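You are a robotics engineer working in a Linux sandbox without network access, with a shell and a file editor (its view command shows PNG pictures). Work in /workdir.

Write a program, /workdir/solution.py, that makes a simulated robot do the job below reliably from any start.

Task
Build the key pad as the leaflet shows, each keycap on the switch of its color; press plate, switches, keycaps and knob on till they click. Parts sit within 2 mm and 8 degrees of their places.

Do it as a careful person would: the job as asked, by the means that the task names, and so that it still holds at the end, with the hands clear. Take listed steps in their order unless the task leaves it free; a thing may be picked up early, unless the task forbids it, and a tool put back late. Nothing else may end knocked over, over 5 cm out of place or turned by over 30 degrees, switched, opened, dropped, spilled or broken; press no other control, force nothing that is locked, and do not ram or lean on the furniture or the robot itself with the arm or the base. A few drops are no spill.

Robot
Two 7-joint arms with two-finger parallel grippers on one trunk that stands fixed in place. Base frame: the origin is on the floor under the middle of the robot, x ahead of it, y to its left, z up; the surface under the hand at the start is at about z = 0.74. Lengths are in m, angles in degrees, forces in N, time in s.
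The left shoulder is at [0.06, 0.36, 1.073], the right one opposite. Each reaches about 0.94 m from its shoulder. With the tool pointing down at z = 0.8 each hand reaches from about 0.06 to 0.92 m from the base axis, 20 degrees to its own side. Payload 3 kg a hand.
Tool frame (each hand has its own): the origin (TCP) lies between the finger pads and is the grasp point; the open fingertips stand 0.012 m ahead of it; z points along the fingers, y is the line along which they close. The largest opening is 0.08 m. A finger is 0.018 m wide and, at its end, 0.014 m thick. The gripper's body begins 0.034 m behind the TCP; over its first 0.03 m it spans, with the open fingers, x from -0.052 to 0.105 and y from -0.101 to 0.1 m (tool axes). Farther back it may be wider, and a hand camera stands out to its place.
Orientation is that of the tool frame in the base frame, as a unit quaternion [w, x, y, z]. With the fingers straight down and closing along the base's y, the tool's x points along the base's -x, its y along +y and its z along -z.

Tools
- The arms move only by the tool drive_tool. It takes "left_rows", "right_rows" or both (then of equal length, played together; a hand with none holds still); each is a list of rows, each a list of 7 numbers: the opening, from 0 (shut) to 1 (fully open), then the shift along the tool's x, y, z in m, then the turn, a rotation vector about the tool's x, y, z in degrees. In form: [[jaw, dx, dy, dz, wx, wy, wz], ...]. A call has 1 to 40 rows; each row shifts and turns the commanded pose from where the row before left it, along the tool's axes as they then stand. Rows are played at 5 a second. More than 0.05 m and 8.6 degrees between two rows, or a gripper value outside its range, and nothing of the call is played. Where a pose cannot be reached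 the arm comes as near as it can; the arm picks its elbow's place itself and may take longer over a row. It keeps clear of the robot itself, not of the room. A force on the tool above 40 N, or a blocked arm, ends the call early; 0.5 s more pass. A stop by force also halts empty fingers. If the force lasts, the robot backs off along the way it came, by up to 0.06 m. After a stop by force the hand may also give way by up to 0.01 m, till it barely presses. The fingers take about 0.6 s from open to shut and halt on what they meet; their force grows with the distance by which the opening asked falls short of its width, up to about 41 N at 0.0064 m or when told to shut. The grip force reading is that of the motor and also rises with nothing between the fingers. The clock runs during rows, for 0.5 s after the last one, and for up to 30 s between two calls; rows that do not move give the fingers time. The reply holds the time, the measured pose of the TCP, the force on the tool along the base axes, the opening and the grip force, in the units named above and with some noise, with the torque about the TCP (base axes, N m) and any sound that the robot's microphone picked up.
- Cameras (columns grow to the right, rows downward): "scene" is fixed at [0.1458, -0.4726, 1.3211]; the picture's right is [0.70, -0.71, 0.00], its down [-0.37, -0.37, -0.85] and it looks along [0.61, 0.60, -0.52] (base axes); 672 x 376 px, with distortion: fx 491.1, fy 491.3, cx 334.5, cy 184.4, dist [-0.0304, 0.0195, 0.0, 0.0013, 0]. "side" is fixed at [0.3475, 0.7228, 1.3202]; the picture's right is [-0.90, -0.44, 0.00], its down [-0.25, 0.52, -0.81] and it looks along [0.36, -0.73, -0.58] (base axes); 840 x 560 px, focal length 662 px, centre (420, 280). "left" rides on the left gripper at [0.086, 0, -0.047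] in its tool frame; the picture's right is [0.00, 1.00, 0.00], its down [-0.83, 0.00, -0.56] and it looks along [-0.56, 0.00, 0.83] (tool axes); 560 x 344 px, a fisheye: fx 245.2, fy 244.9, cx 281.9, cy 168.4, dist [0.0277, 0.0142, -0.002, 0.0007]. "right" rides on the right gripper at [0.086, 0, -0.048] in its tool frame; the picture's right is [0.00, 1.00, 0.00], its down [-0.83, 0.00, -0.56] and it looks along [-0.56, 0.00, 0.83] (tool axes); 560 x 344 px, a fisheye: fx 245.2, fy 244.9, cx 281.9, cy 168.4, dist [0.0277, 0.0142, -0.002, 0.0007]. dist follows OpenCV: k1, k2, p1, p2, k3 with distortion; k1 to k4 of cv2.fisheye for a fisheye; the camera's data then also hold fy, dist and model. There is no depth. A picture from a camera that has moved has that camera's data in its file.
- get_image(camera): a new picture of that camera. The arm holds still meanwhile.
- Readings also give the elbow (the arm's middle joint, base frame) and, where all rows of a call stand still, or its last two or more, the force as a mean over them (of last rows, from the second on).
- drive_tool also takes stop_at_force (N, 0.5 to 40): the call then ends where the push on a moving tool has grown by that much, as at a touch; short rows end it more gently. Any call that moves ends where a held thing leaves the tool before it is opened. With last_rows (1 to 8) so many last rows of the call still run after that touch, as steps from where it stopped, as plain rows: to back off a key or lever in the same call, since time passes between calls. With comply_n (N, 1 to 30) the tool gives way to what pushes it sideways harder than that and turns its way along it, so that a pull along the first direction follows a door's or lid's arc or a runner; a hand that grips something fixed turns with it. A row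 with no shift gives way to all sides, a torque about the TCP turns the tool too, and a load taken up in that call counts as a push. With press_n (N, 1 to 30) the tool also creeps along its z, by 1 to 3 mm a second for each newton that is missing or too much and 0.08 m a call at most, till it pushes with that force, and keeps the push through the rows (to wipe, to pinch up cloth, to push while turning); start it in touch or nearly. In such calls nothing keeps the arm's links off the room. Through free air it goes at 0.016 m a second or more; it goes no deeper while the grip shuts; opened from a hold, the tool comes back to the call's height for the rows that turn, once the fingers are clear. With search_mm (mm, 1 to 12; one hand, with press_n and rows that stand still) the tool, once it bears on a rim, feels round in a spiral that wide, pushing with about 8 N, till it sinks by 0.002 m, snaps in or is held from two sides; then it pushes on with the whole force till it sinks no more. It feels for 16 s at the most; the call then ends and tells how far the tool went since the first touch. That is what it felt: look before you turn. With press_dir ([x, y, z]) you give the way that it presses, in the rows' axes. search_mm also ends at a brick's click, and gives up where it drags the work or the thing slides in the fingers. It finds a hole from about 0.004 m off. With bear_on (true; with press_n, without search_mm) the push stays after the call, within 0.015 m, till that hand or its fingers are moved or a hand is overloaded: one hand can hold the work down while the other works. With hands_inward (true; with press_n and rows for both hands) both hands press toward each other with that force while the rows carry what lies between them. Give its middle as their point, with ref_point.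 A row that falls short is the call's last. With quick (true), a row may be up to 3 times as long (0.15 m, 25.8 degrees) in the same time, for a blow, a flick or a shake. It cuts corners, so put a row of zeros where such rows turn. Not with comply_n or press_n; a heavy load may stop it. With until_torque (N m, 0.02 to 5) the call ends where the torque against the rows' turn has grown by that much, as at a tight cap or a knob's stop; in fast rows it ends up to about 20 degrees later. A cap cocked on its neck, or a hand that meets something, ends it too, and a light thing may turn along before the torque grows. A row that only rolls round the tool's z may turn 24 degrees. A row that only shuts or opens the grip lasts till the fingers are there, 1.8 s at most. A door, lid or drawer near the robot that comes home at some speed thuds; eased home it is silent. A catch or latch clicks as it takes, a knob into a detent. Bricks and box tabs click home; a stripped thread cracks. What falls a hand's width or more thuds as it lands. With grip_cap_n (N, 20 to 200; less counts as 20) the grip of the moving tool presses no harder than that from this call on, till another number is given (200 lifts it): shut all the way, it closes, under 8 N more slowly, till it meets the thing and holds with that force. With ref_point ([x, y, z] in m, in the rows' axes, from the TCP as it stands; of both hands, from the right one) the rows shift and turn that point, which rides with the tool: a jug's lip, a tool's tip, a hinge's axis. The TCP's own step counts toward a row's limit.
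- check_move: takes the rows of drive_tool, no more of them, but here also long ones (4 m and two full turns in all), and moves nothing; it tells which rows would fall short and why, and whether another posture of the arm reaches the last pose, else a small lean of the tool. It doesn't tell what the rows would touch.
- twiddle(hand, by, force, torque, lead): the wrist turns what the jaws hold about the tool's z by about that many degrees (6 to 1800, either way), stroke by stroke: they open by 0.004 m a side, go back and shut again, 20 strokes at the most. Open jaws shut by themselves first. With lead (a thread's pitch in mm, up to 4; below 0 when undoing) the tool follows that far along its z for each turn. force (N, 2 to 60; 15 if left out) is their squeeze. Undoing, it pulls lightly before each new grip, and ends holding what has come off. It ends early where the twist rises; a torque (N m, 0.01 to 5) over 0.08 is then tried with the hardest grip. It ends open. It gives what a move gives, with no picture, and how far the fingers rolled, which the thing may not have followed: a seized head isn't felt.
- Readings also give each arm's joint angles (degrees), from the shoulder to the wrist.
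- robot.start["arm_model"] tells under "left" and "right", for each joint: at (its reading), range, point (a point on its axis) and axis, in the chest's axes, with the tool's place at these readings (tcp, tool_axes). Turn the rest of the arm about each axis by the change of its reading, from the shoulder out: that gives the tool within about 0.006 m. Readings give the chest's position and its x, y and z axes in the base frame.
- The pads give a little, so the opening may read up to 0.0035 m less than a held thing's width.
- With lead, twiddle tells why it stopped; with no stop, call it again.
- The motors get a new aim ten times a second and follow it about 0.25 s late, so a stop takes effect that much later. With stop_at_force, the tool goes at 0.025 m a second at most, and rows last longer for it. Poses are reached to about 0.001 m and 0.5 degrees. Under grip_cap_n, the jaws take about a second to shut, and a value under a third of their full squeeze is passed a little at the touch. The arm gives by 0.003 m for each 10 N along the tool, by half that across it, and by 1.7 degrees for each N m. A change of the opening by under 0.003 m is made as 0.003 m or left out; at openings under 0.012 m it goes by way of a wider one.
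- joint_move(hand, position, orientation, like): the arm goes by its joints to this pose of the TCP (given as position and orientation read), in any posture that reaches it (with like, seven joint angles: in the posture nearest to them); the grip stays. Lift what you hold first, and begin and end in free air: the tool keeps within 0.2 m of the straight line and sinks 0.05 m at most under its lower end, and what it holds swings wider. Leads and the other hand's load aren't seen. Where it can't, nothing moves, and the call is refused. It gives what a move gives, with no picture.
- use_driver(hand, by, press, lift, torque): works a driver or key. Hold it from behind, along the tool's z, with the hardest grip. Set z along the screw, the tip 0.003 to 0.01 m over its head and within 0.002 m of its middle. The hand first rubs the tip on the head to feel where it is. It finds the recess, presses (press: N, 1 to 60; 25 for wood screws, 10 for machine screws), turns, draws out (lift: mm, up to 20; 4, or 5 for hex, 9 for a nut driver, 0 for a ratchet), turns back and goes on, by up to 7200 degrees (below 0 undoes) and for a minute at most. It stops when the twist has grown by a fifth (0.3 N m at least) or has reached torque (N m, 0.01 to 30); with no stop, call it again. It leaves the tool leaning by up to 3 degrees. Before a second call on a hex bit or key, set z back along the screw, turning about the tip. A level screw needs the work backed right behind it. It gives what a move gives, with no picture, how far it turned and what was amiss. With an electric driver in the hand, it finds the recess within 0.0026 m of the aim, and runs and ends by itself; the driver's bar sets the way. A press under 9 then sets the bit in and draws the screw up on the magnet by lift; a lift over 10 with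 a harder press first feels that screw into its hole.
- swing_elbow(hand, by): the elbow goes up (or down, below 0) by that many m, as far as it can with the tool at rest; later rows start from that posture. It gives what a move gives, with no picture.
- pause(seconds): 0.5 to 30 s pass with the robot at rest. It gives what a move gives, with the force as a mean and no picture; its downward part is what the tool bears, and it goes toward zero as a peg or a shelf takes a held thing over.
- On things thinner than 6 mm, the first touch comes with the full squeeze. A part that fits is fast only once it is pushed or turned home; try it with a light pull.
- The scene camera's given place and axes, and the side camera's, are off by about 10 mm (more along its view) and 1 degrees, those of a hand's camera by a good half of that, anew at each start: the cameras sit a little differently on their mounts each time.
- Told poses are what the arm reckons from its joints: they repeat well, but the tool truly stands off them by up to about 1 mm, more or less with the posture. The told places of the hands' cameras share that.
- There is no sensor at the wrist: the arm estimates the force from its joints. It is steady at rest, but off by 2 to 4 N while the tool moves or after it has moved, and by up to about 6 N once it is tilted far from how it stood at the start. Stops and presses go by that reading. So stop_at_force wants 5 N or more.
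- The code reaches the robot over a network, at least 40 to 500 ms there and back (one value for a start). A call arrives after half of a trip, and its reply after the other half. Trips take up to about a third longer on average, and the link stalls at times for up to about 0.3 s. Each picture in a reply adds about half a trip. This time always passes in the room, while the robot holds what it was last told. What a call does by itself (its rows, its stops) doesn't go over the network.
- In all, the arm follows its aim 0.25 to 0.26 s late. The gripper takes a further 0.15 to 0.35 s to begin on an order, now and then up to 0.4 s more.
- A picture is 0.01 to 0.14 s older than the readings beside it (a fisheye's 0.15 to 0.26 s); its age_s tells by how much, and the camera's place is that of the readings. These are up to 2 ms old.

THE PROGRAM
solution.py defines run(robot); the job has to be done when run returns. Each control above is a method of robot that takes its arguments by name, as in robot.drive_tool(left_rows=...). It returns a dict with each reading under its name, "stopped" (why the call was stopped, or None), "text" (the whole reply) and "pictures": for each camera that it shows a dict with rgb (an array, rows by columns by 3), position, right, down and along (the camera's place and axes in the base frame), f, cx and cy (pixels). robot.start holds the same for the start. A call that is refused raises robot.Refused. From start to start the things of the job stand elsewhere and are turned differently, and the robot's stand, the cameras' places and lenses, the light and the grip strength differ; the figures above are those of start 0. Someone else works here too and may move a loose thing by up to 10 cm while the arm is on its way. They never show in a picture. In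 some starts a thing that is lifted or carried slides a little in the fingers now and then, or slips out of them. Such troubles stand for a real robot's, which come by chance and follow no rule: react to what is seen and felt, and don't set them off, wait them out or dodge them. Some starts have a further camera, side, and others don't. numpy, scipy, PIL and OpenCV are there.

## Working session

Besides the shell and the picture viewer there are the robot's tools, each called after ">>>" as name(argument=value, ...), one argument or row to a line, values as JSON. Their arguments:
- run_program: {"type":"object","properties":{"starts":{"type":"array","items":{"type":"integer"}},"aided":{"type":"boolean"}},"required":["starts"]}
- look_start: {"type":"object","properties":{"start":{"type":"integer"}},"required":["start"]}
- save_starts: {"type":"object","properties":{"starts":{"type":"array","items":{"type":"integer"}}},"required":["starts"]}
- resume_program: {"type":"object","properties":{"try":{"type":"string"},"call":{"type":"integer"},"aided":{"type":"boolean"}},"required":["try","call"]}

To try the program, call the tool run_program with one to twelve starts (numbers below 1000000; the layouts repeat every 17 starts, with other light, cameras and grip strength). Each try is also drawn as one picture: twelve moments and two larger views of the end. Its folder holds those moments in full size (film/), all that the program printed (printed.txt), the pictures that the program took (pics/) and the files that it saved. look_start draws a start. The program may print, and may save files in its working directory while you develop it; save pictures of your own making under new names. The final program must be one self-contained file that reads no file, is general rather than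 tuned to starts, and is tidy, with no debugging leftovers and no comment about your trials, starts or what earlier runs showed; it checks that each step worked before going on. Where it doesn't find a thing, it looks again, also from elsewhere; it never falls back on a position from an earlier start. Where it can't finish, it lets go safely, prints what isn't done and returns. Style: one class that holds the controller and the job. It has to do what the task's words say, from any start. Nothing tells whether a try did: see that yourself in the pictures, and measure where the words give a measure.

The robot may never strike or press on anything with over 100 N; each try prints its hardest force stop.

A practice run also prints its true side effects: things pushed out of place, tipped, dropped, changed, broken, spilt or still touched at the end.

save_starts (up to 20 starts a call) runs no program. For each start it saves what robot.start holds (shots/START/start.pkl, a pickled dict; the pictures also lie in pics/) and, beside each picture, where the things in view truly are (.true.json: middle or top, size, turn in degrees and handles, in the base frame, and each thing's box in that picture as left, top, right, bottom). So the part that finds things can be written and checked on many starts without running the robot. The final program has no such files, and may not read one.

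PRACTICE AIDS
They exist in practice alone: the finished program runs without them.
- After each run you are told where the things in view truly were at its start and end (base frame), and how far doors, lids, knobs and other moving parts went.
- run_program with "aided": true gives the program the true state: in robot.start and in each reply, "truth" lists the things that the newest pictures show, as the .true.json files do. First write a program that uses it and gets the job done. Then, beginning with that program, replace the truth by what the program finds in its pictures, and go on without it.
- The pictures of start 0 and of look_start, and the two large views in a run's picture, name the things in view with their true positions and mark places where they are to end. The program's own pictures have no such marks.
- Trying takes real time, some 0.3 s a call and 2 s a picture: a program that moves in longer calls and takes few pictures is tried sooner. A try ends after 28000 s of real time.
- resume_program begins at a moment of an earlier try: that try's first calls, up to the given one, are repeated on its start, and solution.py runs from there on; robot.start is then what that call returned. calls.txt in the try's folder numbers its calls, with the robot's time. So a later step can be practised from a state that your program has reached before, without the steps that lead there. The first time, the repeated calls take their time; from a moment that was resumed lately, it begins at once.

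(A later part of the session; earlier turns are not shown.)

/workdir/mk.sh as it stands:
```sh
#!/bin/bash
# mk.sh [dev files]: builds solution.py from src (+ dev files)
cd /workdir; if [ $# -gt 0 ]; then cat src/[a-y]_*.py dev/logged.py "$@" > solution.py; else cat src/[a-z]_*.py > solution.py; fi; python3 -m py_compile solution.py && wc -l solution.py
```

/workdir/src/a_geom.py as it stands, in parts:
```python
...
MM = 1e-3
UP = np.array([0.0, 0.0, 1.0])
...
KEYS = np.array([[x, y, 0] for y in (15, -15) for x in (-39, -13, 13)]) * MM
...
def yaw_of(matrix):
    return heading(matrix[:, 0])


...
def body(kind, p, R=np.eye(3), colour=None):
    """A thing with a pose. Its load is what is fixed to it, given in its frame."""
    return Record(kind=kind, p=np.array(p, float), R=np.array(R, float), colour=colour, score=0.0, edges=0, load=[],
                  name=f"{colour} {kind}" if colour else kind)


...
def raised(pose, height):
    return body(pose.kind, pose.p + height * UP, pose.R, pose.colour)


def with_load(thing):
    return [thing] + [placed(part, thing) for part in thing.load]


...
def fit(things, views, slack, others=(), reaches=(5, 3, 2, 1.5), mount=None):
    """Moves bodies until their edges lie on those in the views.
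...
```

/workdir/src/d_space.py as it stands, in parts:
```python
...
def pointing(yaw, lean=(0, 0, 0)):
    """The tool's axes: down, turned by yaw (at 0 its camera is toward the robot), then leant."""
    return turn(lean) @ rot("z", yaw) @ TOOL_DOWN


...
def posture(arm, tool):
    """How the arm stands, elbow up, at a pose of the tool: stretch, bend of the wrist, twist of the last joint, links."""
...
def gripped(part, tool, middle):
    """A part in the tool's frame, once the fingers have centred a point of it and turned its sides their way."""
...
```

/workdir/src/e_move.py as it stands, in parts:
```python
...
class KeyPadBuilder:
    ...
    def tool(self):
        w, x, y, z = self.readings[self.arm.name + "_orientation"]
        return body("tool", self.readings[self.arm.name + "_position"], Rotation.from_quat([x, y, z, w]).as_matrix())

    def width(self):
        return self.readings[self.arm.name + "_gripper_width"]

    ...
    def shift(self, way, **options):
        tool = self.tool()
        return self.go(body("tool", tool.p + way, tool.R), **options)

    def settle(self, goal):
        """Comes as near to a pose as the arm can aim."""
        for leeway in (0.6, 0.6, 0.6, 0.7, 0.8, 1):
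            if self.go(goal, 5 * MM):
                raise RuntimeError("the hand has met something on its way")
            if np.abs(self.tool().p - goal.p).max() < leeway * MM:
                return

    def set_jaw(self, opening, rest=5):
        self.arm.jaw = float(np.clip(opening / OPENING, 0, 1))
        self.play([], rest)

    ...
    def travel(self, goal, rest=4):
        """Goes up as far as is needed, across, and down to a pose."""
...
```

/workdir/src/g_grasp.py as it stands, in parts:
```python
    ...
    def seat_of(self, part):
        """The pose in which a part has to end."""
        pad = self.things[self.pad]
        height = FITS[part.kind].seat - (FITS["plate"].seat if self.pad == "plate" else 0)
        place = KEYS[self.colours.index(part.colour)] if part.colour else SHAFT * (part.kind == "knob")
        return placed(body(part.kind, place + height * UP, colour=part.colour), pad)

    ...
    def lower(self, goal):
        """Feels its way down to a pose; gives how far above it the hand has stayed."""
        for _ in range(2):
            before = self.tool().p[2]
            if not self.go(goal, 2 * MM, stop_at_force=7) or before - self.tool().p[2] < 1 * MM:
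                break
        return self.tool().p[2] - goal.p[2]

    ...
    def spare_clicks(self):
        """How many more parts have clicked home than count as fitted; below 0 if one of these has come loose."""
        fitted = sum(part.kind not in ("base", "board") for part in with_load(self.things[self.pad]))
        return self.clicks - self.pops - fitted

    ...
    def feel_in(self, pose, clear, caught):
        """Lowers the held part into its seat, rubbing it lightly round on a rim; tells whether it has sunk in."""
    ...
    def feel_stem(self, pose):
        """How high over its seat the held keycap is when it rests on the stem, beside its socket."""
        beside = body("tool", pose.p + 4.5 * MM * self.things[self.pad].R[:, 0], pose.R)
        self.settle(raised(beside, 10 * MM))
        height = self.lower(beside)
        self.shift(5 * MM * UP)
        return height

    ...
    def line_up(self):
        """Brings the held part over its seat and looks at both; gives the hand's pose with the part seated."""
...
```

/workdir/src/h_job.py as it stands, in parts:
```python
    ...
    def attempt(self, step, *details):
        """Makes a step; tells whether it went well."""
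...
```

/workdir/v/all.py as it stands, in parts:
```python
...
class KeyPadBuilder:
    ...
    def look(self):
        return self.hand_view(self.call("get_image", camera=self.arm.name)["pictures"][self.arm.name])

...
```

```bash
cd /workdir && cat src/b_search.py src/c_parts.py; cat dev/logged.py dev/x20.py dev/x43.py dev/x32.py dev/mkres.py dev/tr.sh dev/ed.py
```

```text
# ---------------------------------------------------------------------------- searching the table

def feature(view, name):
    """A picture of one quality, on a scale on which steps compare across lighting."""
    if name not in view.features:
        red, green, blue = np.log(cv2.GaussianBlur(view.light, (0, 0), 0.8) + 0.01).transpose(2, 0, 1)
        shade = np.log(view.light.mean(2) + 0.01)
        view.features.update(shade=shade, greenish=green - red, warm=cv2.dilate(red - blue, np.ones((3, 3))),
                             vivid=np.ptp([red, green, blue], axis=0),
                             lines=cv2.dilate(shade, np.ones((3, 3))))
    return view.features[name]


def on_leaflet(points):
    """Points of the pad (mm) where the leaflet's view from above shows them, in the leaflet's frame."""
    across, up = 100 + 0.92 * points[:, 0] / MM, 46 + 0.92 * points[:, 1] / MM
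    return np.c_[across, up * np.sin(LEAFLET_LEAN), up * np.cos(LEAFLET_LEAN)] * MM


def probes_of(kind):
    """What marks a body: a list of (feature, step, points where it is higher, points where it is lower)."""
    def border(width, depth, count, gap, z=0):
        points, normals = square(0 * UP, width, depth, z, count, 0.75)
        return points - normals * gap * MM, points + normals * gap * MM

    if kind == "plate":
        holes = np.vstack([KEYS, SHAFT])
        return [("shade", 0.7, np.vstack([holes + [13 * MM, 0, 0], holes - [13 * MM, 0, 0]]), np.vstack([holes, holes])),
                ("shade", 0.3, *border(132, 58, 3, 5))]
    if kind == "board":
        lines, ways = join([square(key, 12, 12, 0, 1, 0) for key in KEYS])
        encoder, out = square(SHAFT, 8, 8, 6, 1, 0)
        return [("lines", 0.6, lines, lines + ways * 7 * MM), ("lines", 0.6, lines, lines - ways * 6 * MM),
                ("lines", 0.6, encoder, encoder * [1, 1, 0] + out * [12 * MM, 15 * MM, 0])]
    if kind == "base":
        beside = np.vstack([POSTS * [0.7, 1, 1], POSTS * [1, 0, 1]]) + 14 * MM * UP
        return [("shade", 0.6, *border(146, 74, 4, 6, 12)[::-1]),
                ("warm", 0.7, np.tile(POSTS, (2, 1)) + 18 * MM * UP, beside)]
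    if kind == "tray":
        return [("greenish", 0.15, *border(*TRAY_SHAPE[:2], 6, 7, 8)[::-1])]
    frame = border(140, 68, 3, 0)[0]
    return [("shade", 0.7, on_leaflet(border(140, 68, 3, 9)[1]), on_leaflet(frame)),
            ("vivid", 0.6, on_leaflet(KEYS), on_leaflet(KEYS * [0, 1, 0] + [36 * MM, 0, 0])),
            ("vivid", 0.6, on_leaflet(KEYS), on_leaflet(KEYS * [1, 0, 0]))]


def search(kind, view, middle, span, cell, count=1):
    """The best matches of a level body whose origin lies within 'span' of a point, at its height."""
    probes = probes_of(kind)
    pad = int(max(norm(points).max() for probe in probes for points in probe[2:]) / cell) + 2
    nx, ny = (2 * np.array(span) / cell).astype(int) + 1
    corner = np.array(middle) - [*span, 0]
    grid = np.dstack([*np.meshgrid(np.arange(-pad, nx + pad), np.arange(-pad, ny + pad), indexing="ij"),
                      np.zeros((nx + 2 * pad, ny + 2 * pad))]) * cell + corner
    maps = {}

    def shifted(name, point):
        level = round(point[2] / (2 * MM))
        if (name, level) not in maps:
            uv = project(view, grid + level * 2 * MM * UP)
            maps[name, level] = np.where(in_picture(view, uv), sample(feature(view, name), uv), np.nan)
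        i, j = np.round(point[:2] / cell).astype(int) + pad
        return maps[name, level][i:i + nx, j:j + ny]

    best, yaws = np.full((nx, ny), -1.0), np.zeros((nx, ny))
    for yaw in range(0, 180 if kind in ("base", "tray") else 360, 4):
        R, score = rot("z", yaw), 1.0
        for name, step, highs, lows in probes:
            total = sum(np.fmax(np.tanh((shifted(name, a) - shifted(name, b)) / step), -0.2)
                        for a, b in zip(highs @ R.T, lows @ R.T))
            score = score * np.maximum(total / len(highs), 0)
        yaws[score > best], best = yaw, np.maximum(best, score)
    found = []
    for _ in range(count):
        i, j = np.unravel_index(cv2.GaussianBlur(best, (0, 0), 0.8).argmax(), best.shape)
        found.append(body(kind, corner + [i * cell, j * cell, 0], rot("z", yaws[i, j])))
        found[-1].score = best[i, j] ** (1 / len(probes))
        cv2.circle(best, (int(j), int(i)), int((0.12 if kind == "tray" else 0.04) / cell), 0, -1)
    return found


def colours_on(leaflet, view):
    """The colours of the keys in the leaflet's view from above, or None if they aren't plain to see."""
    colours = []
    for key in KEYS:
        uv = project(view, on_leaflet(ring(key, 3, 0, 8)[0]) @ leaflet.R.T + leaflet.p)
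        shares = {colour: np.median(sample(painted(view, colour), uv[None])) for colour in HUES}
        colours += [colour for colour in HUES if shares[colour] > 0.2 and in_picture(view, uv).all()]
    return colours if sorted(colours) == sorted(HUES) else None


# ---------------------------------------------------------------------------- small parts

def heart(part):
    return part.p + part.R[:, 2] * HEART[part.kind]


def lay_out(view, middle, span, cell, others, below=0):
    """The pixels that show a level square round a point, and which of them see on to a depth below it."""
    steps = np.arange(-round(span / cell), round(span / cell) + 1) * cell
    grid = middle + np.dstack([*np.meshgrid(steps, steps), np.zeros((len(steps),) * 2)])
    uv, few = project(view, grid), grid[::3, ::3]
    few = few + (few - view.p) * below / (view.p[2] - middle[2])
    behind = hidden(view.p, few.reshape(-1, 3), view.blocks + boxes_of(*others)).reshape(few.shape[:2])
    sight = in_picture(view, uv) & ~behind.repeat(3, 0).repeat(3, 1)[:len(steps), :len(steps)]
    return uv, sight & (grid[..., 2] < view.p[2] - 0.45 * norm(grid - view.p))


def evidence(view, colour, uv, close=False):
    """What speaks for a part: its colour (-1 to 1); for the knob, edges with twice their angle as the phase.

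    In a close look the colour is judged by how the middle stands out from its surroundings.
    """
    if colour:
        vivid, least, weight = sample(painted(view, colour), uv), HUES[colour][2], 1
        if close:
            rim = norm(np.dstack(np.indices(vivid.shape)) / len(vivid) - 0.5)
            inside, outside = np.percentile(vivid[rim < 0.13], 65), np.percentile(vivid[abs(rim - 0.3) < 0.05], 65)
            least, weight = min(least + 0.03, (inside + outside) / 2), np.clip((inside - outside) / 0.15, 0, 1)
        return np.clip((vivid - least) * 24, -1, 1) * weight
    gy, gx = np.gradient(sample(feature(view, "shade"), uv))
    tensor = cv2.GaussianBlur(np.dstack([gx * gx - gy * gy, 2 * gx * gy, gx * gx + gy * gy]), (0, 0), 0.7)
    plain = np.clip(-np.max([evidence(view, name, uv) for name in HUES], 0), 0, 1)
    return (tensor[..., 0] + 1j * tensor[..., 1]) / (tensor[..., 2] + 0.04 ** 2) * cv2.erode(plain, np.ones((3, 3)))


def correlate(image, kernel):
    return fftconvolve(image, kernel[::-1, ::-1].conj(), "same").real


def spots(colour, layouts, cell, least):
    """Where the views agree on a patch of a colour, or on the knob's top: a list of (cell, strength)."""
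    steps = np.arange(-round(13 * MM / cell), round(13 * MM / cell) + 1) * cell / MM
    offsets = steps + 1j * steps[:, None]
    kernel = np.exp(-(np.abs(offsets) / 7.5) ** 3 if colour
                    else 2j * np.angle(offsets) - (np.abs(offsets) - KNOB_SHAPE[0]) ** 2)
    kernel /= np.abs(kernel).sum()
    total = sum(correlate(evidence(view, colour, uv) * sight, kernel) for view, uv, sight in layouts)
    seen = sum(correlate(sight * 1.0, np.abs(kernel)) for _, _, sight in layouts)
    score = (total + seen * bool(colour)) / (1 + bool(colour)) / np.maximum(seen, 1.7)
    found = []
    for _ in range(4):
        row, column = np.unravel_index(score.argmax(), score.shape)
        if score[row, column] > least:
            found.append((np.array([column, row]) - len(score) // 2, score[row, column]))
        cv2.circle(score, (int(column), int(row)), int(13 * MM / cell), 0, -1)
    return found


def sketch(part, view, shadow, size):
    """How a part shows in the evidence; shadow maps points to the cells of a square of that size."""
    if part.kind == "knob":
        image = np.zeros((size, size), complex)
        points, tangents, _ = edges_of(part, view)["any"]
        if tilt_of(part.R) % 135 > 45:
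            flutes, out = join([ring(0 * UP, KNOB_SHAPE[2], z, 24) for z in (5.5, 11)])
            flutes = flutes[out @ unit((view.p - part.p) @ part.R) > 0.5]
            points, tangents = np.vstack([points, flutes]), np.vstack([tangents, np.tile(UP, (len(flutes), 1))])
        a, b = (shadow(q @ part.R.T + part.p) for q in (points, points + tangents * MM))
        columns, rows = np.clip(np.round(a).astype(int), 0, size - 1).T
        image[rows, columns] = -np.exp(2j * np.arctan2(*(b - a).T[::-1])) * 10
        return image
    image, height = np.zeros((size, size), np.uint8), (view.p - part.p) @ part.R[:, 2] / MM
    layers = [(taper, 255) for taper in TAPERS[part.kind]] + [(HOUSING, 0), (STEM, 0)] * (part.kind == "switch")
    for taper, paint in sorted(layers, key=lambda layer: -max(layer[0][2] - height, height - layer[0][3])):
        blur = np.array([1, 1, 0, 0]) * (-1.2 if paint else 0.8)
        corners = shadow(taper_corners(*taper + blur) @ part.R.T + part.p)
        cv2.fillConvexPoly(image, cv2.convexHull(np.round(corners * 16).astype(np.int32)), paint, cv2.LINE_8, 4)
    return image / 255


def looks_right(part, view):
    """Whether a view shows no colour on the knob, on a switch's stem and in a keycap's socket, but on a keycap's top."""
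    def colours(radius, z):
        return sample(painted(view, part.colour), project(view, ring(0 * UP, radius, z, 12)[0] @ part.R.T + part.p)[None])

    if part.kind == "knob":
        return all(evidence(view, colour, project(view, heart(part))[None, None])[0, 0] < 0.5 for colour in HUES)
    if part.kind == "switch":
        return tilt_of(part.R) > 75 or colours(1, 14).min() < 0.8 * np.median(colours(5, 11))
    facing = unit(view.p - heart(part)) @ part.R[:, 2]
    *middle, rim = (colours(radius, TAPERS["keycap"][-1][3] * (facing > 0)) for radius in (0.7, 2, 3.2, 5.8))
    return abs(facing) < 0.5 or (np.min(middle) < 0.5 * np.percentile(rim, 25)) == (facing < 0)


def in_line(part, point, views):
    """Whether most views show a part in line with a point."""
    return np.mean([hidden(view.p, (2 * point - view.p)[None], boxes_of(part))[0] for view in views]) > 0.5


def hollow_end(knob, views):
    """Below 0 if the views show the knob's hole in its underside or none in its top, above 0 if the reverse."""
    vote, circles = 0, np.array([ring(0 * UP, radius, 0, 12)[0] for radius in (1, 2.5, 6.3)])
    for view in views:
        facing = unit(view.p - heart(knob)) @ knob.R[:, 2]
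        end = heart(knob) + np.sign(facing) * HEART["knob"] * knob.R[:, 2]
        shades = sample(feature(view, "shade"), project(view, end + circles @ knob.R.T))
        contrast = max(shades[2].min() - shades[:2].min(), shades[:2].max() - shades[2].max())
        vote += facing * (abs(facing) > 0.3) * np.clip(contrast - 0.2, -0.2, 0.4)
    return vote


def attitudes(tilts):
    """The ways a square part can lie at some tilts."""
    return [rot("z", yaw) @ rot("y", tilt) for tilt in tilts for yaw in range(0, 360 if tilt % 180 else 90, 15)]


def identify(colour, spot, views, others):
    """The part of a colour (the knob, if None) that best explains the views round a spot."""
    cell, half = 0.6 * MM, 50
    looks = []
    for view in views:
        uv, sight = lay_out(view, spot, half * cell, cell, others)
        if sight[half - 15:half + 16, half - 15:half + 16].mean() > 0.6:
            looks.append((view, evidence(view, colour, uv, True) * sight))
    looks = sorted(looks, key=lambda look: norm(look[0].p - spot))[:4]
    if len(looks) < 2:
        return None
    shifts = np.array(list(product(range(-6, 7), range(-6, 7), range(-6, 7, 2)))) * MM

    def shadow(view, points):
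        rays = points - view.p
        return (view.p + rays * ((spot[2] - view.p[2]) / rays[:, 2:]) - spot)[:, :2] / cell + half

    def place(kind, R):
        part, total = body(kind, spot - R[:, 2] * HEART[kind], R, colour), 0
        for view, image in looks:
            kernel = sketch(part, view, lambda points: shadow(view, points) - 20, 61)
            total = total + sample(correlate(image, kernel), shadow(view, spot + shifts)[None])[0]
        part.p, part.match = part.p + shifts[total.argmax()], total.max()
        return part

    def refine(part):
        fit([part], [view for view, _ in looks], (2, 2, 2, 10, 10, 10), others, (4, 3, 2, 1.5))
        sketches = np.array([sketch(part, view, lambda points: shadow(view, points), 2 * half + 1) for view, _ in looks])
        seen = sketches * [lay_out(view, spot, half * cell, cell, others, (spot - heart(part))[2])[1] for view, _ in looks]
        part.match = (seen.conj() * [image for _, image in looks]).real.sum()
        part.cover = part.match / max(np.abs(seen).sum(), 0.6 * np.abs(sketches).sum(), 1)
        if np.mean([looks_right(part, view) for view, _ in looks]) < 0.5:
            part.match = part.cover = 0
        return part

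    def merit(part):
        explained = part.match / max(1, *(other.match for other in tried)) if colour else part.cover / 2
        return explained + 0.5 * part.score + 0.06 * (tilt_of(part.R) < 20)

    tried, most = [], 0
    for tilts in ((0, 180), (30, 65, 100, 135)) if colour else ((0,), (90,)):
        for kind in TAPERS if colour else ["knob"]:
            placings = sorted((place(kind, R) for R in attitudes(tilts)), key=lambda part: -part.match)
            most = max(most, placings[0].match * bool(colour))
            rough = [next(part for part in placings if abs(tilt_of(part.R) - tilt) < 1) for tilt in tilts]
            tried += [refine(part) for part in rough if part.match > 0.6 * most or not tried]
        best = max(tried, key=merit)
        if best.score > 0.85 and best.cover > 0.8:
            break
    if not colour and hollow_end(best, [view for view, _ in looks]) > 0:
        best.p, best.R = 2 * heart(best) - best.p, best.R @ rot("y", 180)
    best.worth = best.score + best.cover
    return best


import pickle,time,traceback,functools
np.set_printoptions(suppress=True,linewidth=170,precision=2)
def tbody(t):
    n=t['name'];p=np.array(t['centre'],float);R=rot('z',t['yaw'])
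    if n=='switch plate': p[2]=t['foot_top_z'][1];return body('plate',p,R)
    if n=='pad circuit board': p[2]-=.0098;return body('board',p,R)
    p[2]=t['foot_top_z'][0]
    if n=='pad base': return body('base',p,R)
    if n=='volume knob': return body('knob',p,R)
    return body(n.split()[1],p,R,n.split()[0])
def show(b,tag=''): print('  ',tag,b.name,b.p*1e3,'yaw %.1f tilt %.1f score %.2f'%(yaw_of(b.R),tilt_of(b.R),b.score),flush=True)
class Spy:
    def __init__(s,robot,owner): s.r=robot;s.o=owner;s.start=robot.start;s.Refused=robot.Refused;s.n=0
    def __getattr__(s,k):
        def f(**kw):
            r=getattr(s.r,k)(**kw);s.n+=1;s.o.note(r);return r
        return f
class Logged(KeyPadBuilder):
    def __init__(s,robot):
        s.log=[];s.truth={};s.tag='';s.lines=[];s.depth=0;super().__init__(Spy(robot,s));s.note(robot.start)
    def note(s,r):
        for t in r.get('truth',[]) or []: s.truth[tbody(t).name]=t
    def say(s,*a):
        s.lines.append('%4d %4d %5.0f '%(s.robot.n,len(s.log),s.readings['t'])+'  '*s.depth+' '.join(map(str,a)))
    def state(s): return pickle.loads(pickle.dumps(dict(things=s.things,held=s.arm.held,pad=s.pad,colours=s.colours,todo=s.todo,arms={a.name:(a.mount,a.level,a.jaw) for a in s.arms},builder=s.builder.name,arm=s.arm.name,readings={k:v for k,v in s.readings.items() if k!='pictures'})))
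    def look(s):
        r=s.call('get_image',camera=s.arm.name);pic=r['pictures'][s.arm.name]
        s.log.append(dict(tag=s.tag,picture=pic,tool=s.tool(),width=s.width(),mount=s.arm.mount.copy(),truth=dict(s.truth),t=s.readings['t'],call=s.robot.n,**s.state()))
        return s.hand_view(pic)
    def play(s,poses,rest,**kw):
        try: return super().play(poses,rest,**kw)
        finally:
            r=s.readings;h=[l[:40] for l in r['text'].splitlines() if l.startswith('heard')]
            s.say('.',s.arm.name[0],len(poses),s.tool().p*1e3,'F',s.force().round(1),'w%.1f'%(s.width()*1e3),h or '',(r['stopped'] or '')[:60])
    def call(s,control,**kw):
        r=super().call(control,**kw)
        if control not in('drive_tool','get_image'): s.say('*',control,kw.get('hand'),np.array(s.readings[s.arm.name+'_joint angles']).round(),'->',np.array(r[s.arm.name+'_joint angles']).round(),(np.array(r[s.arm.name+'_position'])-s.tool().p)*1e3)
        return r
    def attempt(s,step,*a):
        import io,contextlib
        with contextlib.redirect_stdout(io.StringIO()) as o: r=super().attempt(step,*a)
        o=o.getvalue()
        if step!=s.recover:
            s.same=s.same+1 if o and o==s.last else 0;s.last=o
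        if o and not s.same: print(s.robot.n,o.replace('Trouble: the ','').strip())
        if s.same>3 or s.robot.n>s.cap: raise KeyError('repeats')
        return r
    same=0;last='';cap=1400
    def save(s):
        for k in range(0,max(len(s.log),1),40): pickle.dump(dict(log=s.log[k:k+40],mounts={a.name:a.mount for a in s.arms}),open('log%02d.pkl'%(k//40),'wb'))
        open('trace.txt','w').write('\n'.join(s.lines)+'\n')
def brief(x):
    if isinstance(x,Record) and hasattr(x,'kind'): return '<%s %s y%.1f t%.1f s%.2f>'%(x.name,x.p*1e3,yaw_of(x.R),tilt_of(x.R),x.score)
    if isinstance(x,Record) and hasattr(x,'span'): return '<grip %s sq%d c%.1f o%.1f %s y%.0f l%.0f>'%(x.arm.name,x.square,x.cost,x.span*1e3,x.pose.p*1e3,yaw_and_lean(x.pose.R)[0],180-tilt_of(x.pose.R))
    if isinstance(x,Record): return getattr(x,'name','<>')
    if isinstance(x,(list,tuple)): return '['+', '.join(map(brief,x))+']'
    if callable(x): return 'f'
    if isinstance(x,float): return '%.4g'%x
    if isinstance(x,np.ndarray): return str(x*1e3)
    return str(x)
def traced(name):
    f=getattr(KeyPadBuilder,name)
    def g(s,*a,**k):
        quiet=name in('plan_grip','plan_drop','track','match','check_hold','scan','is_seated','plan_drag','plan_shove')
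        if not quiet: s.say('>',name,brief(a));s.tag=name
        s.depth+=1;t0=time.process_time()
        try: r=f(s,*a,**k)
        except Exception as e: s.depth-=1;s.say('!',name,repr(e));raise
        s.depth-=1;extra=''
        if name in('track','locate','calibrate'): extra=brief(s.things[a[0]])
        if name=='calibrate': extra+=' mount %s %s'%(s.arm.mount[:3]*1e3,np.degrees(s.arm.mount[3:]))
        if name=='scan': extra=''.join('\n'+' '*24+brief(s.things[n])+(' true %s t%d'%((tbody(s.truth[n]).p-s.things[n].p)*1e3,s.truth[n]['tilt']) if n in s.truth else '') for n in r)
        if name in('pick','check_hold'):
            h=s.arm.held;extra=brief(h)
            if name=='check_hold' and h.name in s.truth: extra+=' true %s t%d'%((tbody(s.truth[h.name]).p-s.tool().p)@s.tool().R*1e3,s.truth[h.name]['tilt'])
        if quiet or extra or r is not None: s.say('<',name,a[0] if quiet and a and isinstance(a[0],str) else '',brief(r) if name not in('scan','locate','calibrate','inspect') else '',extra,'(%.1fs)'%(time.process_time()-t0))
        return r
    return g
for _n in 'survey match track locate calibrate read_leaflet scan inspect hunt plan_grip plan_drop pick take set_down push press feel_in check_hold line_up insert is_seated drag shove plan_shove plan_drag move_base make_room finish recover review'.split():
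    if hasattr(KeyPadBuilder,_n): setattr(Logged,_n,traced(_n))
def run(robot):
    s=Logged(robot)
    try: s.build();s.leave()
    except KeyError as e: print('ABORT',e) if 'repeats' in str(e) else traceback.print_exc(limit=-3)
    except Exception: traceback.print_exc(limit=-3)
    finally: s.save();print('calls',s.robot.n,'pictures',len(s.log),'t',s.readings['t'],'todo',s.todo[:1])
def script(s):
    global ROLL
    s.cap=520;s.pops=0;s.clicks=sum(p.kind not in('base','board') for p in with_load(s.things['plate']));name=s.arm.held.name
    s.ways_in=lambda part:[(1,ROLL)]
    def pad():
        v=s.look();t=copy(s.things['plate']);fit([t],[v],(3,3,.01,.01,.01,2),[],(12,8,5,3,2,1.5));return t
    for ROLL,lift,play in ((12,1,2),(12,2,2),(15,1,2),(15,2,2),(12,0,2),(15,0,2),(18,0,2),(12,3,2),(9,2,2),(12,2,2),(15,1,2),(18,1,2),(9,0,3.4)):
        held=s.arm.held
        pose=s.line_up();h=s.feel_stem(pose);ok=s.feel_in(pose,h+3*MM,h-1.5*MM);z=s.tool().p[2]
        s.shift(lift*MM*UP);a=pad();at=s.tool();w=s.width();s.arm.held=None
        s.set_jaw(w+play*MM,4);b=pad();w2=s.width();t1=s.truth[name]['tilt']
        s.shift(28*MM*UP,step=7*MM);c=pad();T=s.truth[name];s.things['plate']=c;seat=s.seat_of(held)
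        k=lambda u:((u.p+u.R@KEYS[3]-a.p-a.R@KEYS[3])@a.R*1e3)[:2].round(1)
        print(ROLL,lift,play,ok,'ref %.1f drop %.1f up %.1f w %.1f>%.1f'%(h*1e3,(h-z+pose.p[2])*1e3,(at.p[2]-z)*1e3,w*1e3,w2*1e3),'kick',k(b),k(c),'tilt',t1,T['tilt'],T['foot_top_z'][0],s.pops)
        s.things[name]=raised(seat,MM)
        if T['tilt']<10 and T['foot_top_z'][0]>.77:
            gs=[body('tool',seat.p+(1+14.4)*MM*UP,pointing(yaw_of(seat.R)+q)) for q in (90,270)]
            g=min(gs,key=lambda g:abs(posture(s.arm,g).twist-s.arm.twist.mean()))
            s.arm.jaw=19.4/80;s.travel(raised(g,.03));s.settle(raised(g,.012));s.lower(g);s.set_jaw(13.5*MM,6);t=s.tool();s.shift(24*MM*UP,step=6*MM);s.set_jaw(0,3)
            if s.width()>.015: s.arm.held=gripped(s.things.pop(name),t,3.5*MM*UP);continue
            return
        for n in range(10):
            if name not in s.todo: return
            if s.arm.held and s.arm.held.chances and s.arm.held.name==name: break
            s.attempt(s.advance,name)
        else: return
def script(s):
    s.cap=260;name=s.todo[0]
    while name in s.todo and s.spent[name]<PATIENCE:
        s.spent[name]+=1;s.attempt(s.advance,s.todo[0])
"""mkres.py run picture-index|c<call> script.py : builds solution.py that restores the logged state; prints the call to resume from"""
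import sys,pickle,base64,subprocess,zlib
run,k,script=sys.argv[1:4]
import glob
L=[e for f in sorted(glob.glob(f'/workdir/runs/{run}/log*.pkl')) for e in pickle.load(open(f,'rb'))['log']]
e=[x for x in L if x['call']<=int(k[1:])][-1] if k[0]=='c' else L[int(k)]
st={a:e.get(a) for a in 'things held pad colours todo arms builder arm'.split()}
open('/workdir/v/state.py','w').write('''
STATE=%r
def restore(robot):
    import base64,zlib
    e=pickle.loads(zlib.decompress(base64.b64decode(STATE)));s=Logged(robot)
    s.things=e['things'];s.pad=e['pad'];s.colours=e['colours'];s.todo=e['todo']
    for a in s.arms:
        a.mount[:],a.level,a.jaw=e['arms'][a.name]
        if a.name==e['builder']: s.builder=a
        else: s.helper=a
    for a in s.arms:
        s.arm=a;s.look()
    s.arm=[a for a in s.arms if a.name==e['arm']][0];s.arm.held=e['held']
    return s
def run(robot):
    s=restore(robot)
    try: script(s)
    except Exception: traceback.print_exc(limit=-3)
    finally: s.save();print('calls',s.robot.n,'todo',s.todo[:2])
'''%base64.b64encode(zlib.compress(pickle.dumps(st))).decode())
subprocess.run(['/workdir/mk.sh','/workdir/v/state.py',script]);print('call',e['call'],'t',e['t'],e['tag'])
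#!/bin/bash
# tr.sh run [from-call] [lines] [m]  (m: with motion lines)
f=/workdir/runs/$1/trace.txt
awk -v a=${2:-0} '{ if ($1 ~ /^[0-9]+$/) on=($1>=a); if (on) print }' $f | if [ -z "$4" ]; then grep -v ' \. [lr] '; else cat; fi | grep -v '< plan_grip' | sed -E 's/ +/ /g' | cut -c1-190 | head -${3:-40}
def sub(f,a,b):
    f={'a':'src/a_geom.py','b':'src/b_search.py','c':'src/c_parts.py','d':'src/d_space.py','e':'src/e_move.py','f':'src/f_look.py','g':'src/g_grasp.py','h':'src/h_job.py','L':'dev/logged.py'}.get(f,f)
    f='/workdir/'+f;s=open(f).read();assert s.count(a)==1,(f,a,s.count(a));open(f,'w').write(s.replace(a,b))
def between(f,a,b,new):
    f={'a':'src/a_geom.py','b':'src/b_search.py','c':'src/c_parts.py','d':'src/d_space.py','e':'src/e_move.py','f':'src/f_look.py','g':'src/g_grasp.py','h':'src/h_job.py','L':'dev/logged.py'}.get(f,f)
    f='/workdir/'+f;s=open(f).read();i=s.index(a);j=s.index(b,i+1) if b else len(s);open(f,'w').write(s[:i]+new+s[j:])
```

```bash
cd /workdir; ls runs | tr '\n' ' ' | cut -c1-3000
```

```text
002_start1 003_start3 004_start3 005_start3 006_start3 007_start3 008_start3 009_start3 010_start3 011_start3 012_start3 013_start3 014_start3 015_start3 016_start3 017_start3 018_start3 019_start3 020_start3 021_start1 021_start10 021_start15 021_start16 021_start4 021_start7 022_start0 022_start5 023_start0 023_start5 024_start0 024_start4 024_start7 025_start4 026_start4 027_start0 027_start4 028_start0 028_start4 029_start0 029_start4 029_start9 030_start4 031_start4 032_start4 033_start1 033_start11 033_start2 033_start6 033_start8 033_start9 034_start2 034_start4 034_start8 035_start0 035_start1 035_start10 035_start12 035_start13 035_start14 035_start16 035_start3 035_start5 035_start7 035_start8 035_start9 036_start0 037_start0 037_start1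 037_start10 037_start12 037_start14 037_start3 037_start5 037_start9 038_start0 038_start12 038_start2 039_start11 039_start13 039_start2 039_start6 040_start1 041_start2 041_start4 041_start6 041_start7 042_start2 043_start2 044_start2 045_start2 046_start6 047_start6 048_start6 049_start11 049_start13 049_start15 049_start16 049_start17 049_start8 050_start8 051_start8 052_start8 053_start8 054_start3 055_start3 056_start3 057_start17 058_start17 
```

```bash
cd /workdir && cat > dev/x44.py <<'EOF'
def script(s):
    global ROLL
    s.cap=900;s.pops=0;s.clicks=sum(p.kind not in('base','board') for p in with_load(s.things['plate']));name=s.arm.held.name
    s.ways_in=lambda part:[(1,ROLL)]
    def pad():
        v=s.look();t=copy(s.things['plate']);fit([t],[v],(3,3,.01,.01,.01,2),[],(12,8,5,3,2,1.5));return t
    def trial(out,force,play):
        held=s.arm.held
        pose=s.line_up();pose.p=pose.p-out*MM*s.things['plate'].R[:,1]
        h=s.feel_stem(pose);ok=s.feel_in(pose,h+3*MM,h-1.5*MM);z=s.tool().p[2]
        for _ in range(force): s.shift(-MM*UP)
        F=s.force();z2=s.tool().p[2]
        if force: s.shift(force*MM*UP)
        a=pad();at=s.tool();w=s.width();s.arm.held=None
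        s.set_jaw(w+play*MM,4);b=pad();w2=s.width();t1=s.truth[name]['tilt']
        s.shift(28*MM*UP,step=7*MM);c=pad();T=s.truth[name];s.things['plate']=c;seat=s.seat_of(held)
        k=lambda u:((u.p+u.R@KEYS[3]-a.p-a.R@KEYS[3])@a.R*1e3)[:2].round(1)
        print(ROLL,out,force,play,ok,'ref %.1f drop %.1f more %.1f F%.0f'%(h*1e3,(h-z+pose.p[2])*1e3,(z-z2)*1e3,F[2]),'kick',k(b),'tilt',t1,T['tilt'],T['foot_top_z'][0],s.pops,s.spare_clicks())
        s.things[name]=raised(seat,MM)
        if s.spare_clicks()>0: raise KeyError('clicked')
        if T['tilt']<10 and T['foot_top_z'][0]>.77:
            gs=[body('tool',seat.p+(1+14.4)*MM*UP,pointing(yaw_of(seat.R)+q)) for q in (90,270)]
            g=min(gs,key=lambda g:abs(posture(s.arm,g).twist-s.arm.twist.mean()))
            s.arm.jaw=19.4/80;s.travel(raised(g,.03));s.settle(raised(g,.012));s.lower(g);s.set_jaw(13.5*MM,6);t=s.tool();s.shift(24*MM*UP,step=6*MM);s.set_jaw(0,3)
            if s.width()>.015: s.arm.held=gripped(s.things.pop(name),t,3.5*MM*UP);s.arm.held.chances=2;s.arm.held.refused=False
    for ROLL,out,force,play in [(15,0,0,2),(15,1,0,2),(12,1,0,2),(18,1,0,2),(15,1,4,2)]*3+[(12,1,10,2)]:
        s.attempt(trial,out,force,play);s.same=0
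        for n in range(10):
            if name not in s.todo: return
            if s.arm.held and s.arm.held.chances and s.arm.held.name==name: break
            s.attempt(s.advance,name)
        else: return
EOF
grep -n "> insert" runs/049_start15/trace.txt | tail -12; grep -n "> take.*green keycap" runs/049_start15/trace.txt; cat runs/049_start15/printed.txt | head -20
```

```text
634: 386   73   946 > insert []
685: 419   77  1015 > insert []
784: 481   85  1161 > insert []
865: 532   92  1275 > insert []
1012: 624  103  1496 > insert []
1093: 674  110  1603 > insert []
1201: 742  119  1765 > insert []
1310: 814  128  1927 > insert []
1560: 960  157  2303 > insert []
1656:1021  170  2472 > insert []
1742:1080  176  2589 > insert []
1820:1129  182  2690 > insert []
1118: 691  111  1634 > take [green keycap]
1145: 707  113  1680 > take [green keycap]
1177: 728  116  1737 > take [green keycap]
1221: 756  120  1796 > take [green keycap]
366 green switch is not where it was.
901 orange keycap has slipped out of the fingers.
The key pad is built.
calls 1153 pictures 183 t 2736.6 todo []
```

```bash
cd /workdir && dev/tr.sh 049_start15 735 14; python3 dev/mkres.py 049_start15 c746 dev/x44.py
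```

```text
 742 119 1765 < pick None <green keycap [-0.06 0. 14.1 ] y90.0 t179.8 s0.00> (0.1s)
 742 119 1765 > insert []
 742 119 1765 > line_up []
 745 120 1773 < check_hold [<green keycap [-2.12 -1.3 14.82] y91.6 t179.3 s0.00>, 0.8621] <green keycap [-0.06 0. 14.1 ] y90.0 t179.8 s0.00> true [-0.61 -0.93 14.95] t9 (0.1s)
 745 120 1773 < track plate True <plate [698.83 120.76 764.91] y-110.8 t0.2 s0.82> (0.1s)
 745 120 1773 < line_up <tool [696.65 163.38 785.54] y69.2 t171.1 s0.00> (0.2s)
 749 120 1782 > feel_in [<tool [696.65 163.38 785.54] y69.2 t171.1 s0.00>, 0.006566, 0.002066]
 754 120 1792 < feel_in True (0.0s)
 756 120 1796 > take [green keycap]
 756 120 1796 > inspect [green keycap, -20.82]
 761 122 1805 < track left tray True <tray [688.48 316.65 742.94] y-0.4 t0.2 s1.00> (0.0s)
 761 122 1805 < scan 
 <green keycap [699.58 163.06 772.49] y69.1 t0.0 s0.78> true [ 1.42 -0.06 0.51] t0 (6.9s)
 761 122 1805 < inspect (7.0s)
1977 solution.py
call 745 t 1772.9 line_up
```

>>> resume_program(
  try="049_start15",
  call=745,
  aided=true,
)

```text
start 15: the program ran to its end; ended at 2042 s after 125 calls; force stops 0; side effects: none; picture: runs/059_start15/film.png
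truly, at the start (base frame, m): pad base middle [0.701, 0.12, 0.754], turned -111.0 degrees; pad circuit board middle [0.74, 0.315, 0.768], turned -90.0 degrees; switch plate middle [0.645, 0.315, 0.757], turned -90.0 degrees; red switch middle [0.738, -0.12, 0.752], turned -62.0 degrees; yellow switch middle [0.784, -0.13, 0.752], turned -5.0 degrees; blue switch middle [0.806, -0.01, 0.749], turned 34.0 degrees; green switch middle [0.599, -0.131, 0.752], turned 138.0 degrees; orange switch middle [0.699, -0.076, 0.752], turned -179.0 degrees; purple switch middle [0.701, 0.006, 0.749], turned -133.0 degrees; red keycap middle [0.771, -0.153, 0.749], turned -178.0 degrees; yellow keycap middle [0.773, -0.085, 0.749], turned -22.0 degrees; blue keycap middle [0.697, -0.127, 0.749], turned 86.0 degrees; green keycap middle [0.762, -0.022, 0.749], turned 0.0 degrees; orange keycap middle [0.745, -0.158, 0.749], turned 74.0 degrees; purple keycap middle [0.657, -0.117, 0.749], turned 108.0 degrees; volume knob middle [0.568, -0.076, 0.748], turned -26.0 degrees
truly, at the end (base frame, m): pad base middle [0.697, 0.123, 0.754], turned -111.0 degrees; pad circuit board middle [0.697, 0.123, 0.77], turned -111.0 degrees; switch plate middle [0.697, 0.123, 0.763], turned -111.0 degrees; red switch middle [0.725, 0.154, 0.768], turned -21.0 degrees; yellow switch middle [0.716, 0.13, 0.768], turned -21.0 degrees; blue switch middle [0.706, 0.106, 0.768], turned -21.0 degrees; green switch middle [0.697, 0.165, 0.768], turned 159.0 degrees; orange switch middle [0.688, 0.141, 0.768], turned 159.0 degrees; purple switch middle [0.679, 0.117, 0.768], turned -111.0 degrees; red keycap middle [0.725, 0.154, 0.776], turned 159.0 degrees; yellow keycap middle [0.716, 0.13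, 0.776], turned -21.0 degrees; blue keycap middle [0.706, 0.106, 0.776], turned 69.0 degrees; green keycap middle [0.697, 0.165, 0.776], turned 158.0 degrees; orange keycap middle [0.744, -0.158, 0.749], turned 74.0 degrees; purple keycap middle [0.656, -0.117, 0.749], turned 107.0 degrees; volume knob middle [0.568, -0.076, 0.748], turned -26.0 degrees
38 15 0 0 2 True ref 3.3 drop 1.3 more 0.0 F9 kick [0.1 0.1] tilt 0 0 0.773 0 0
67 15 1 0 2 True ref 3.1 drop 1.4 more 0.0 F8 kick [0.1 0. ] tilt 0 0 0.773 0 0
103 12 1 0 2 False ref 3.0 drop 1.0 more 0.0 F6 kick [-1.2  1.7] tilt 0 0 0.773 0 0
calls 125 todo ['orange keycap', 'purple keycap']
```

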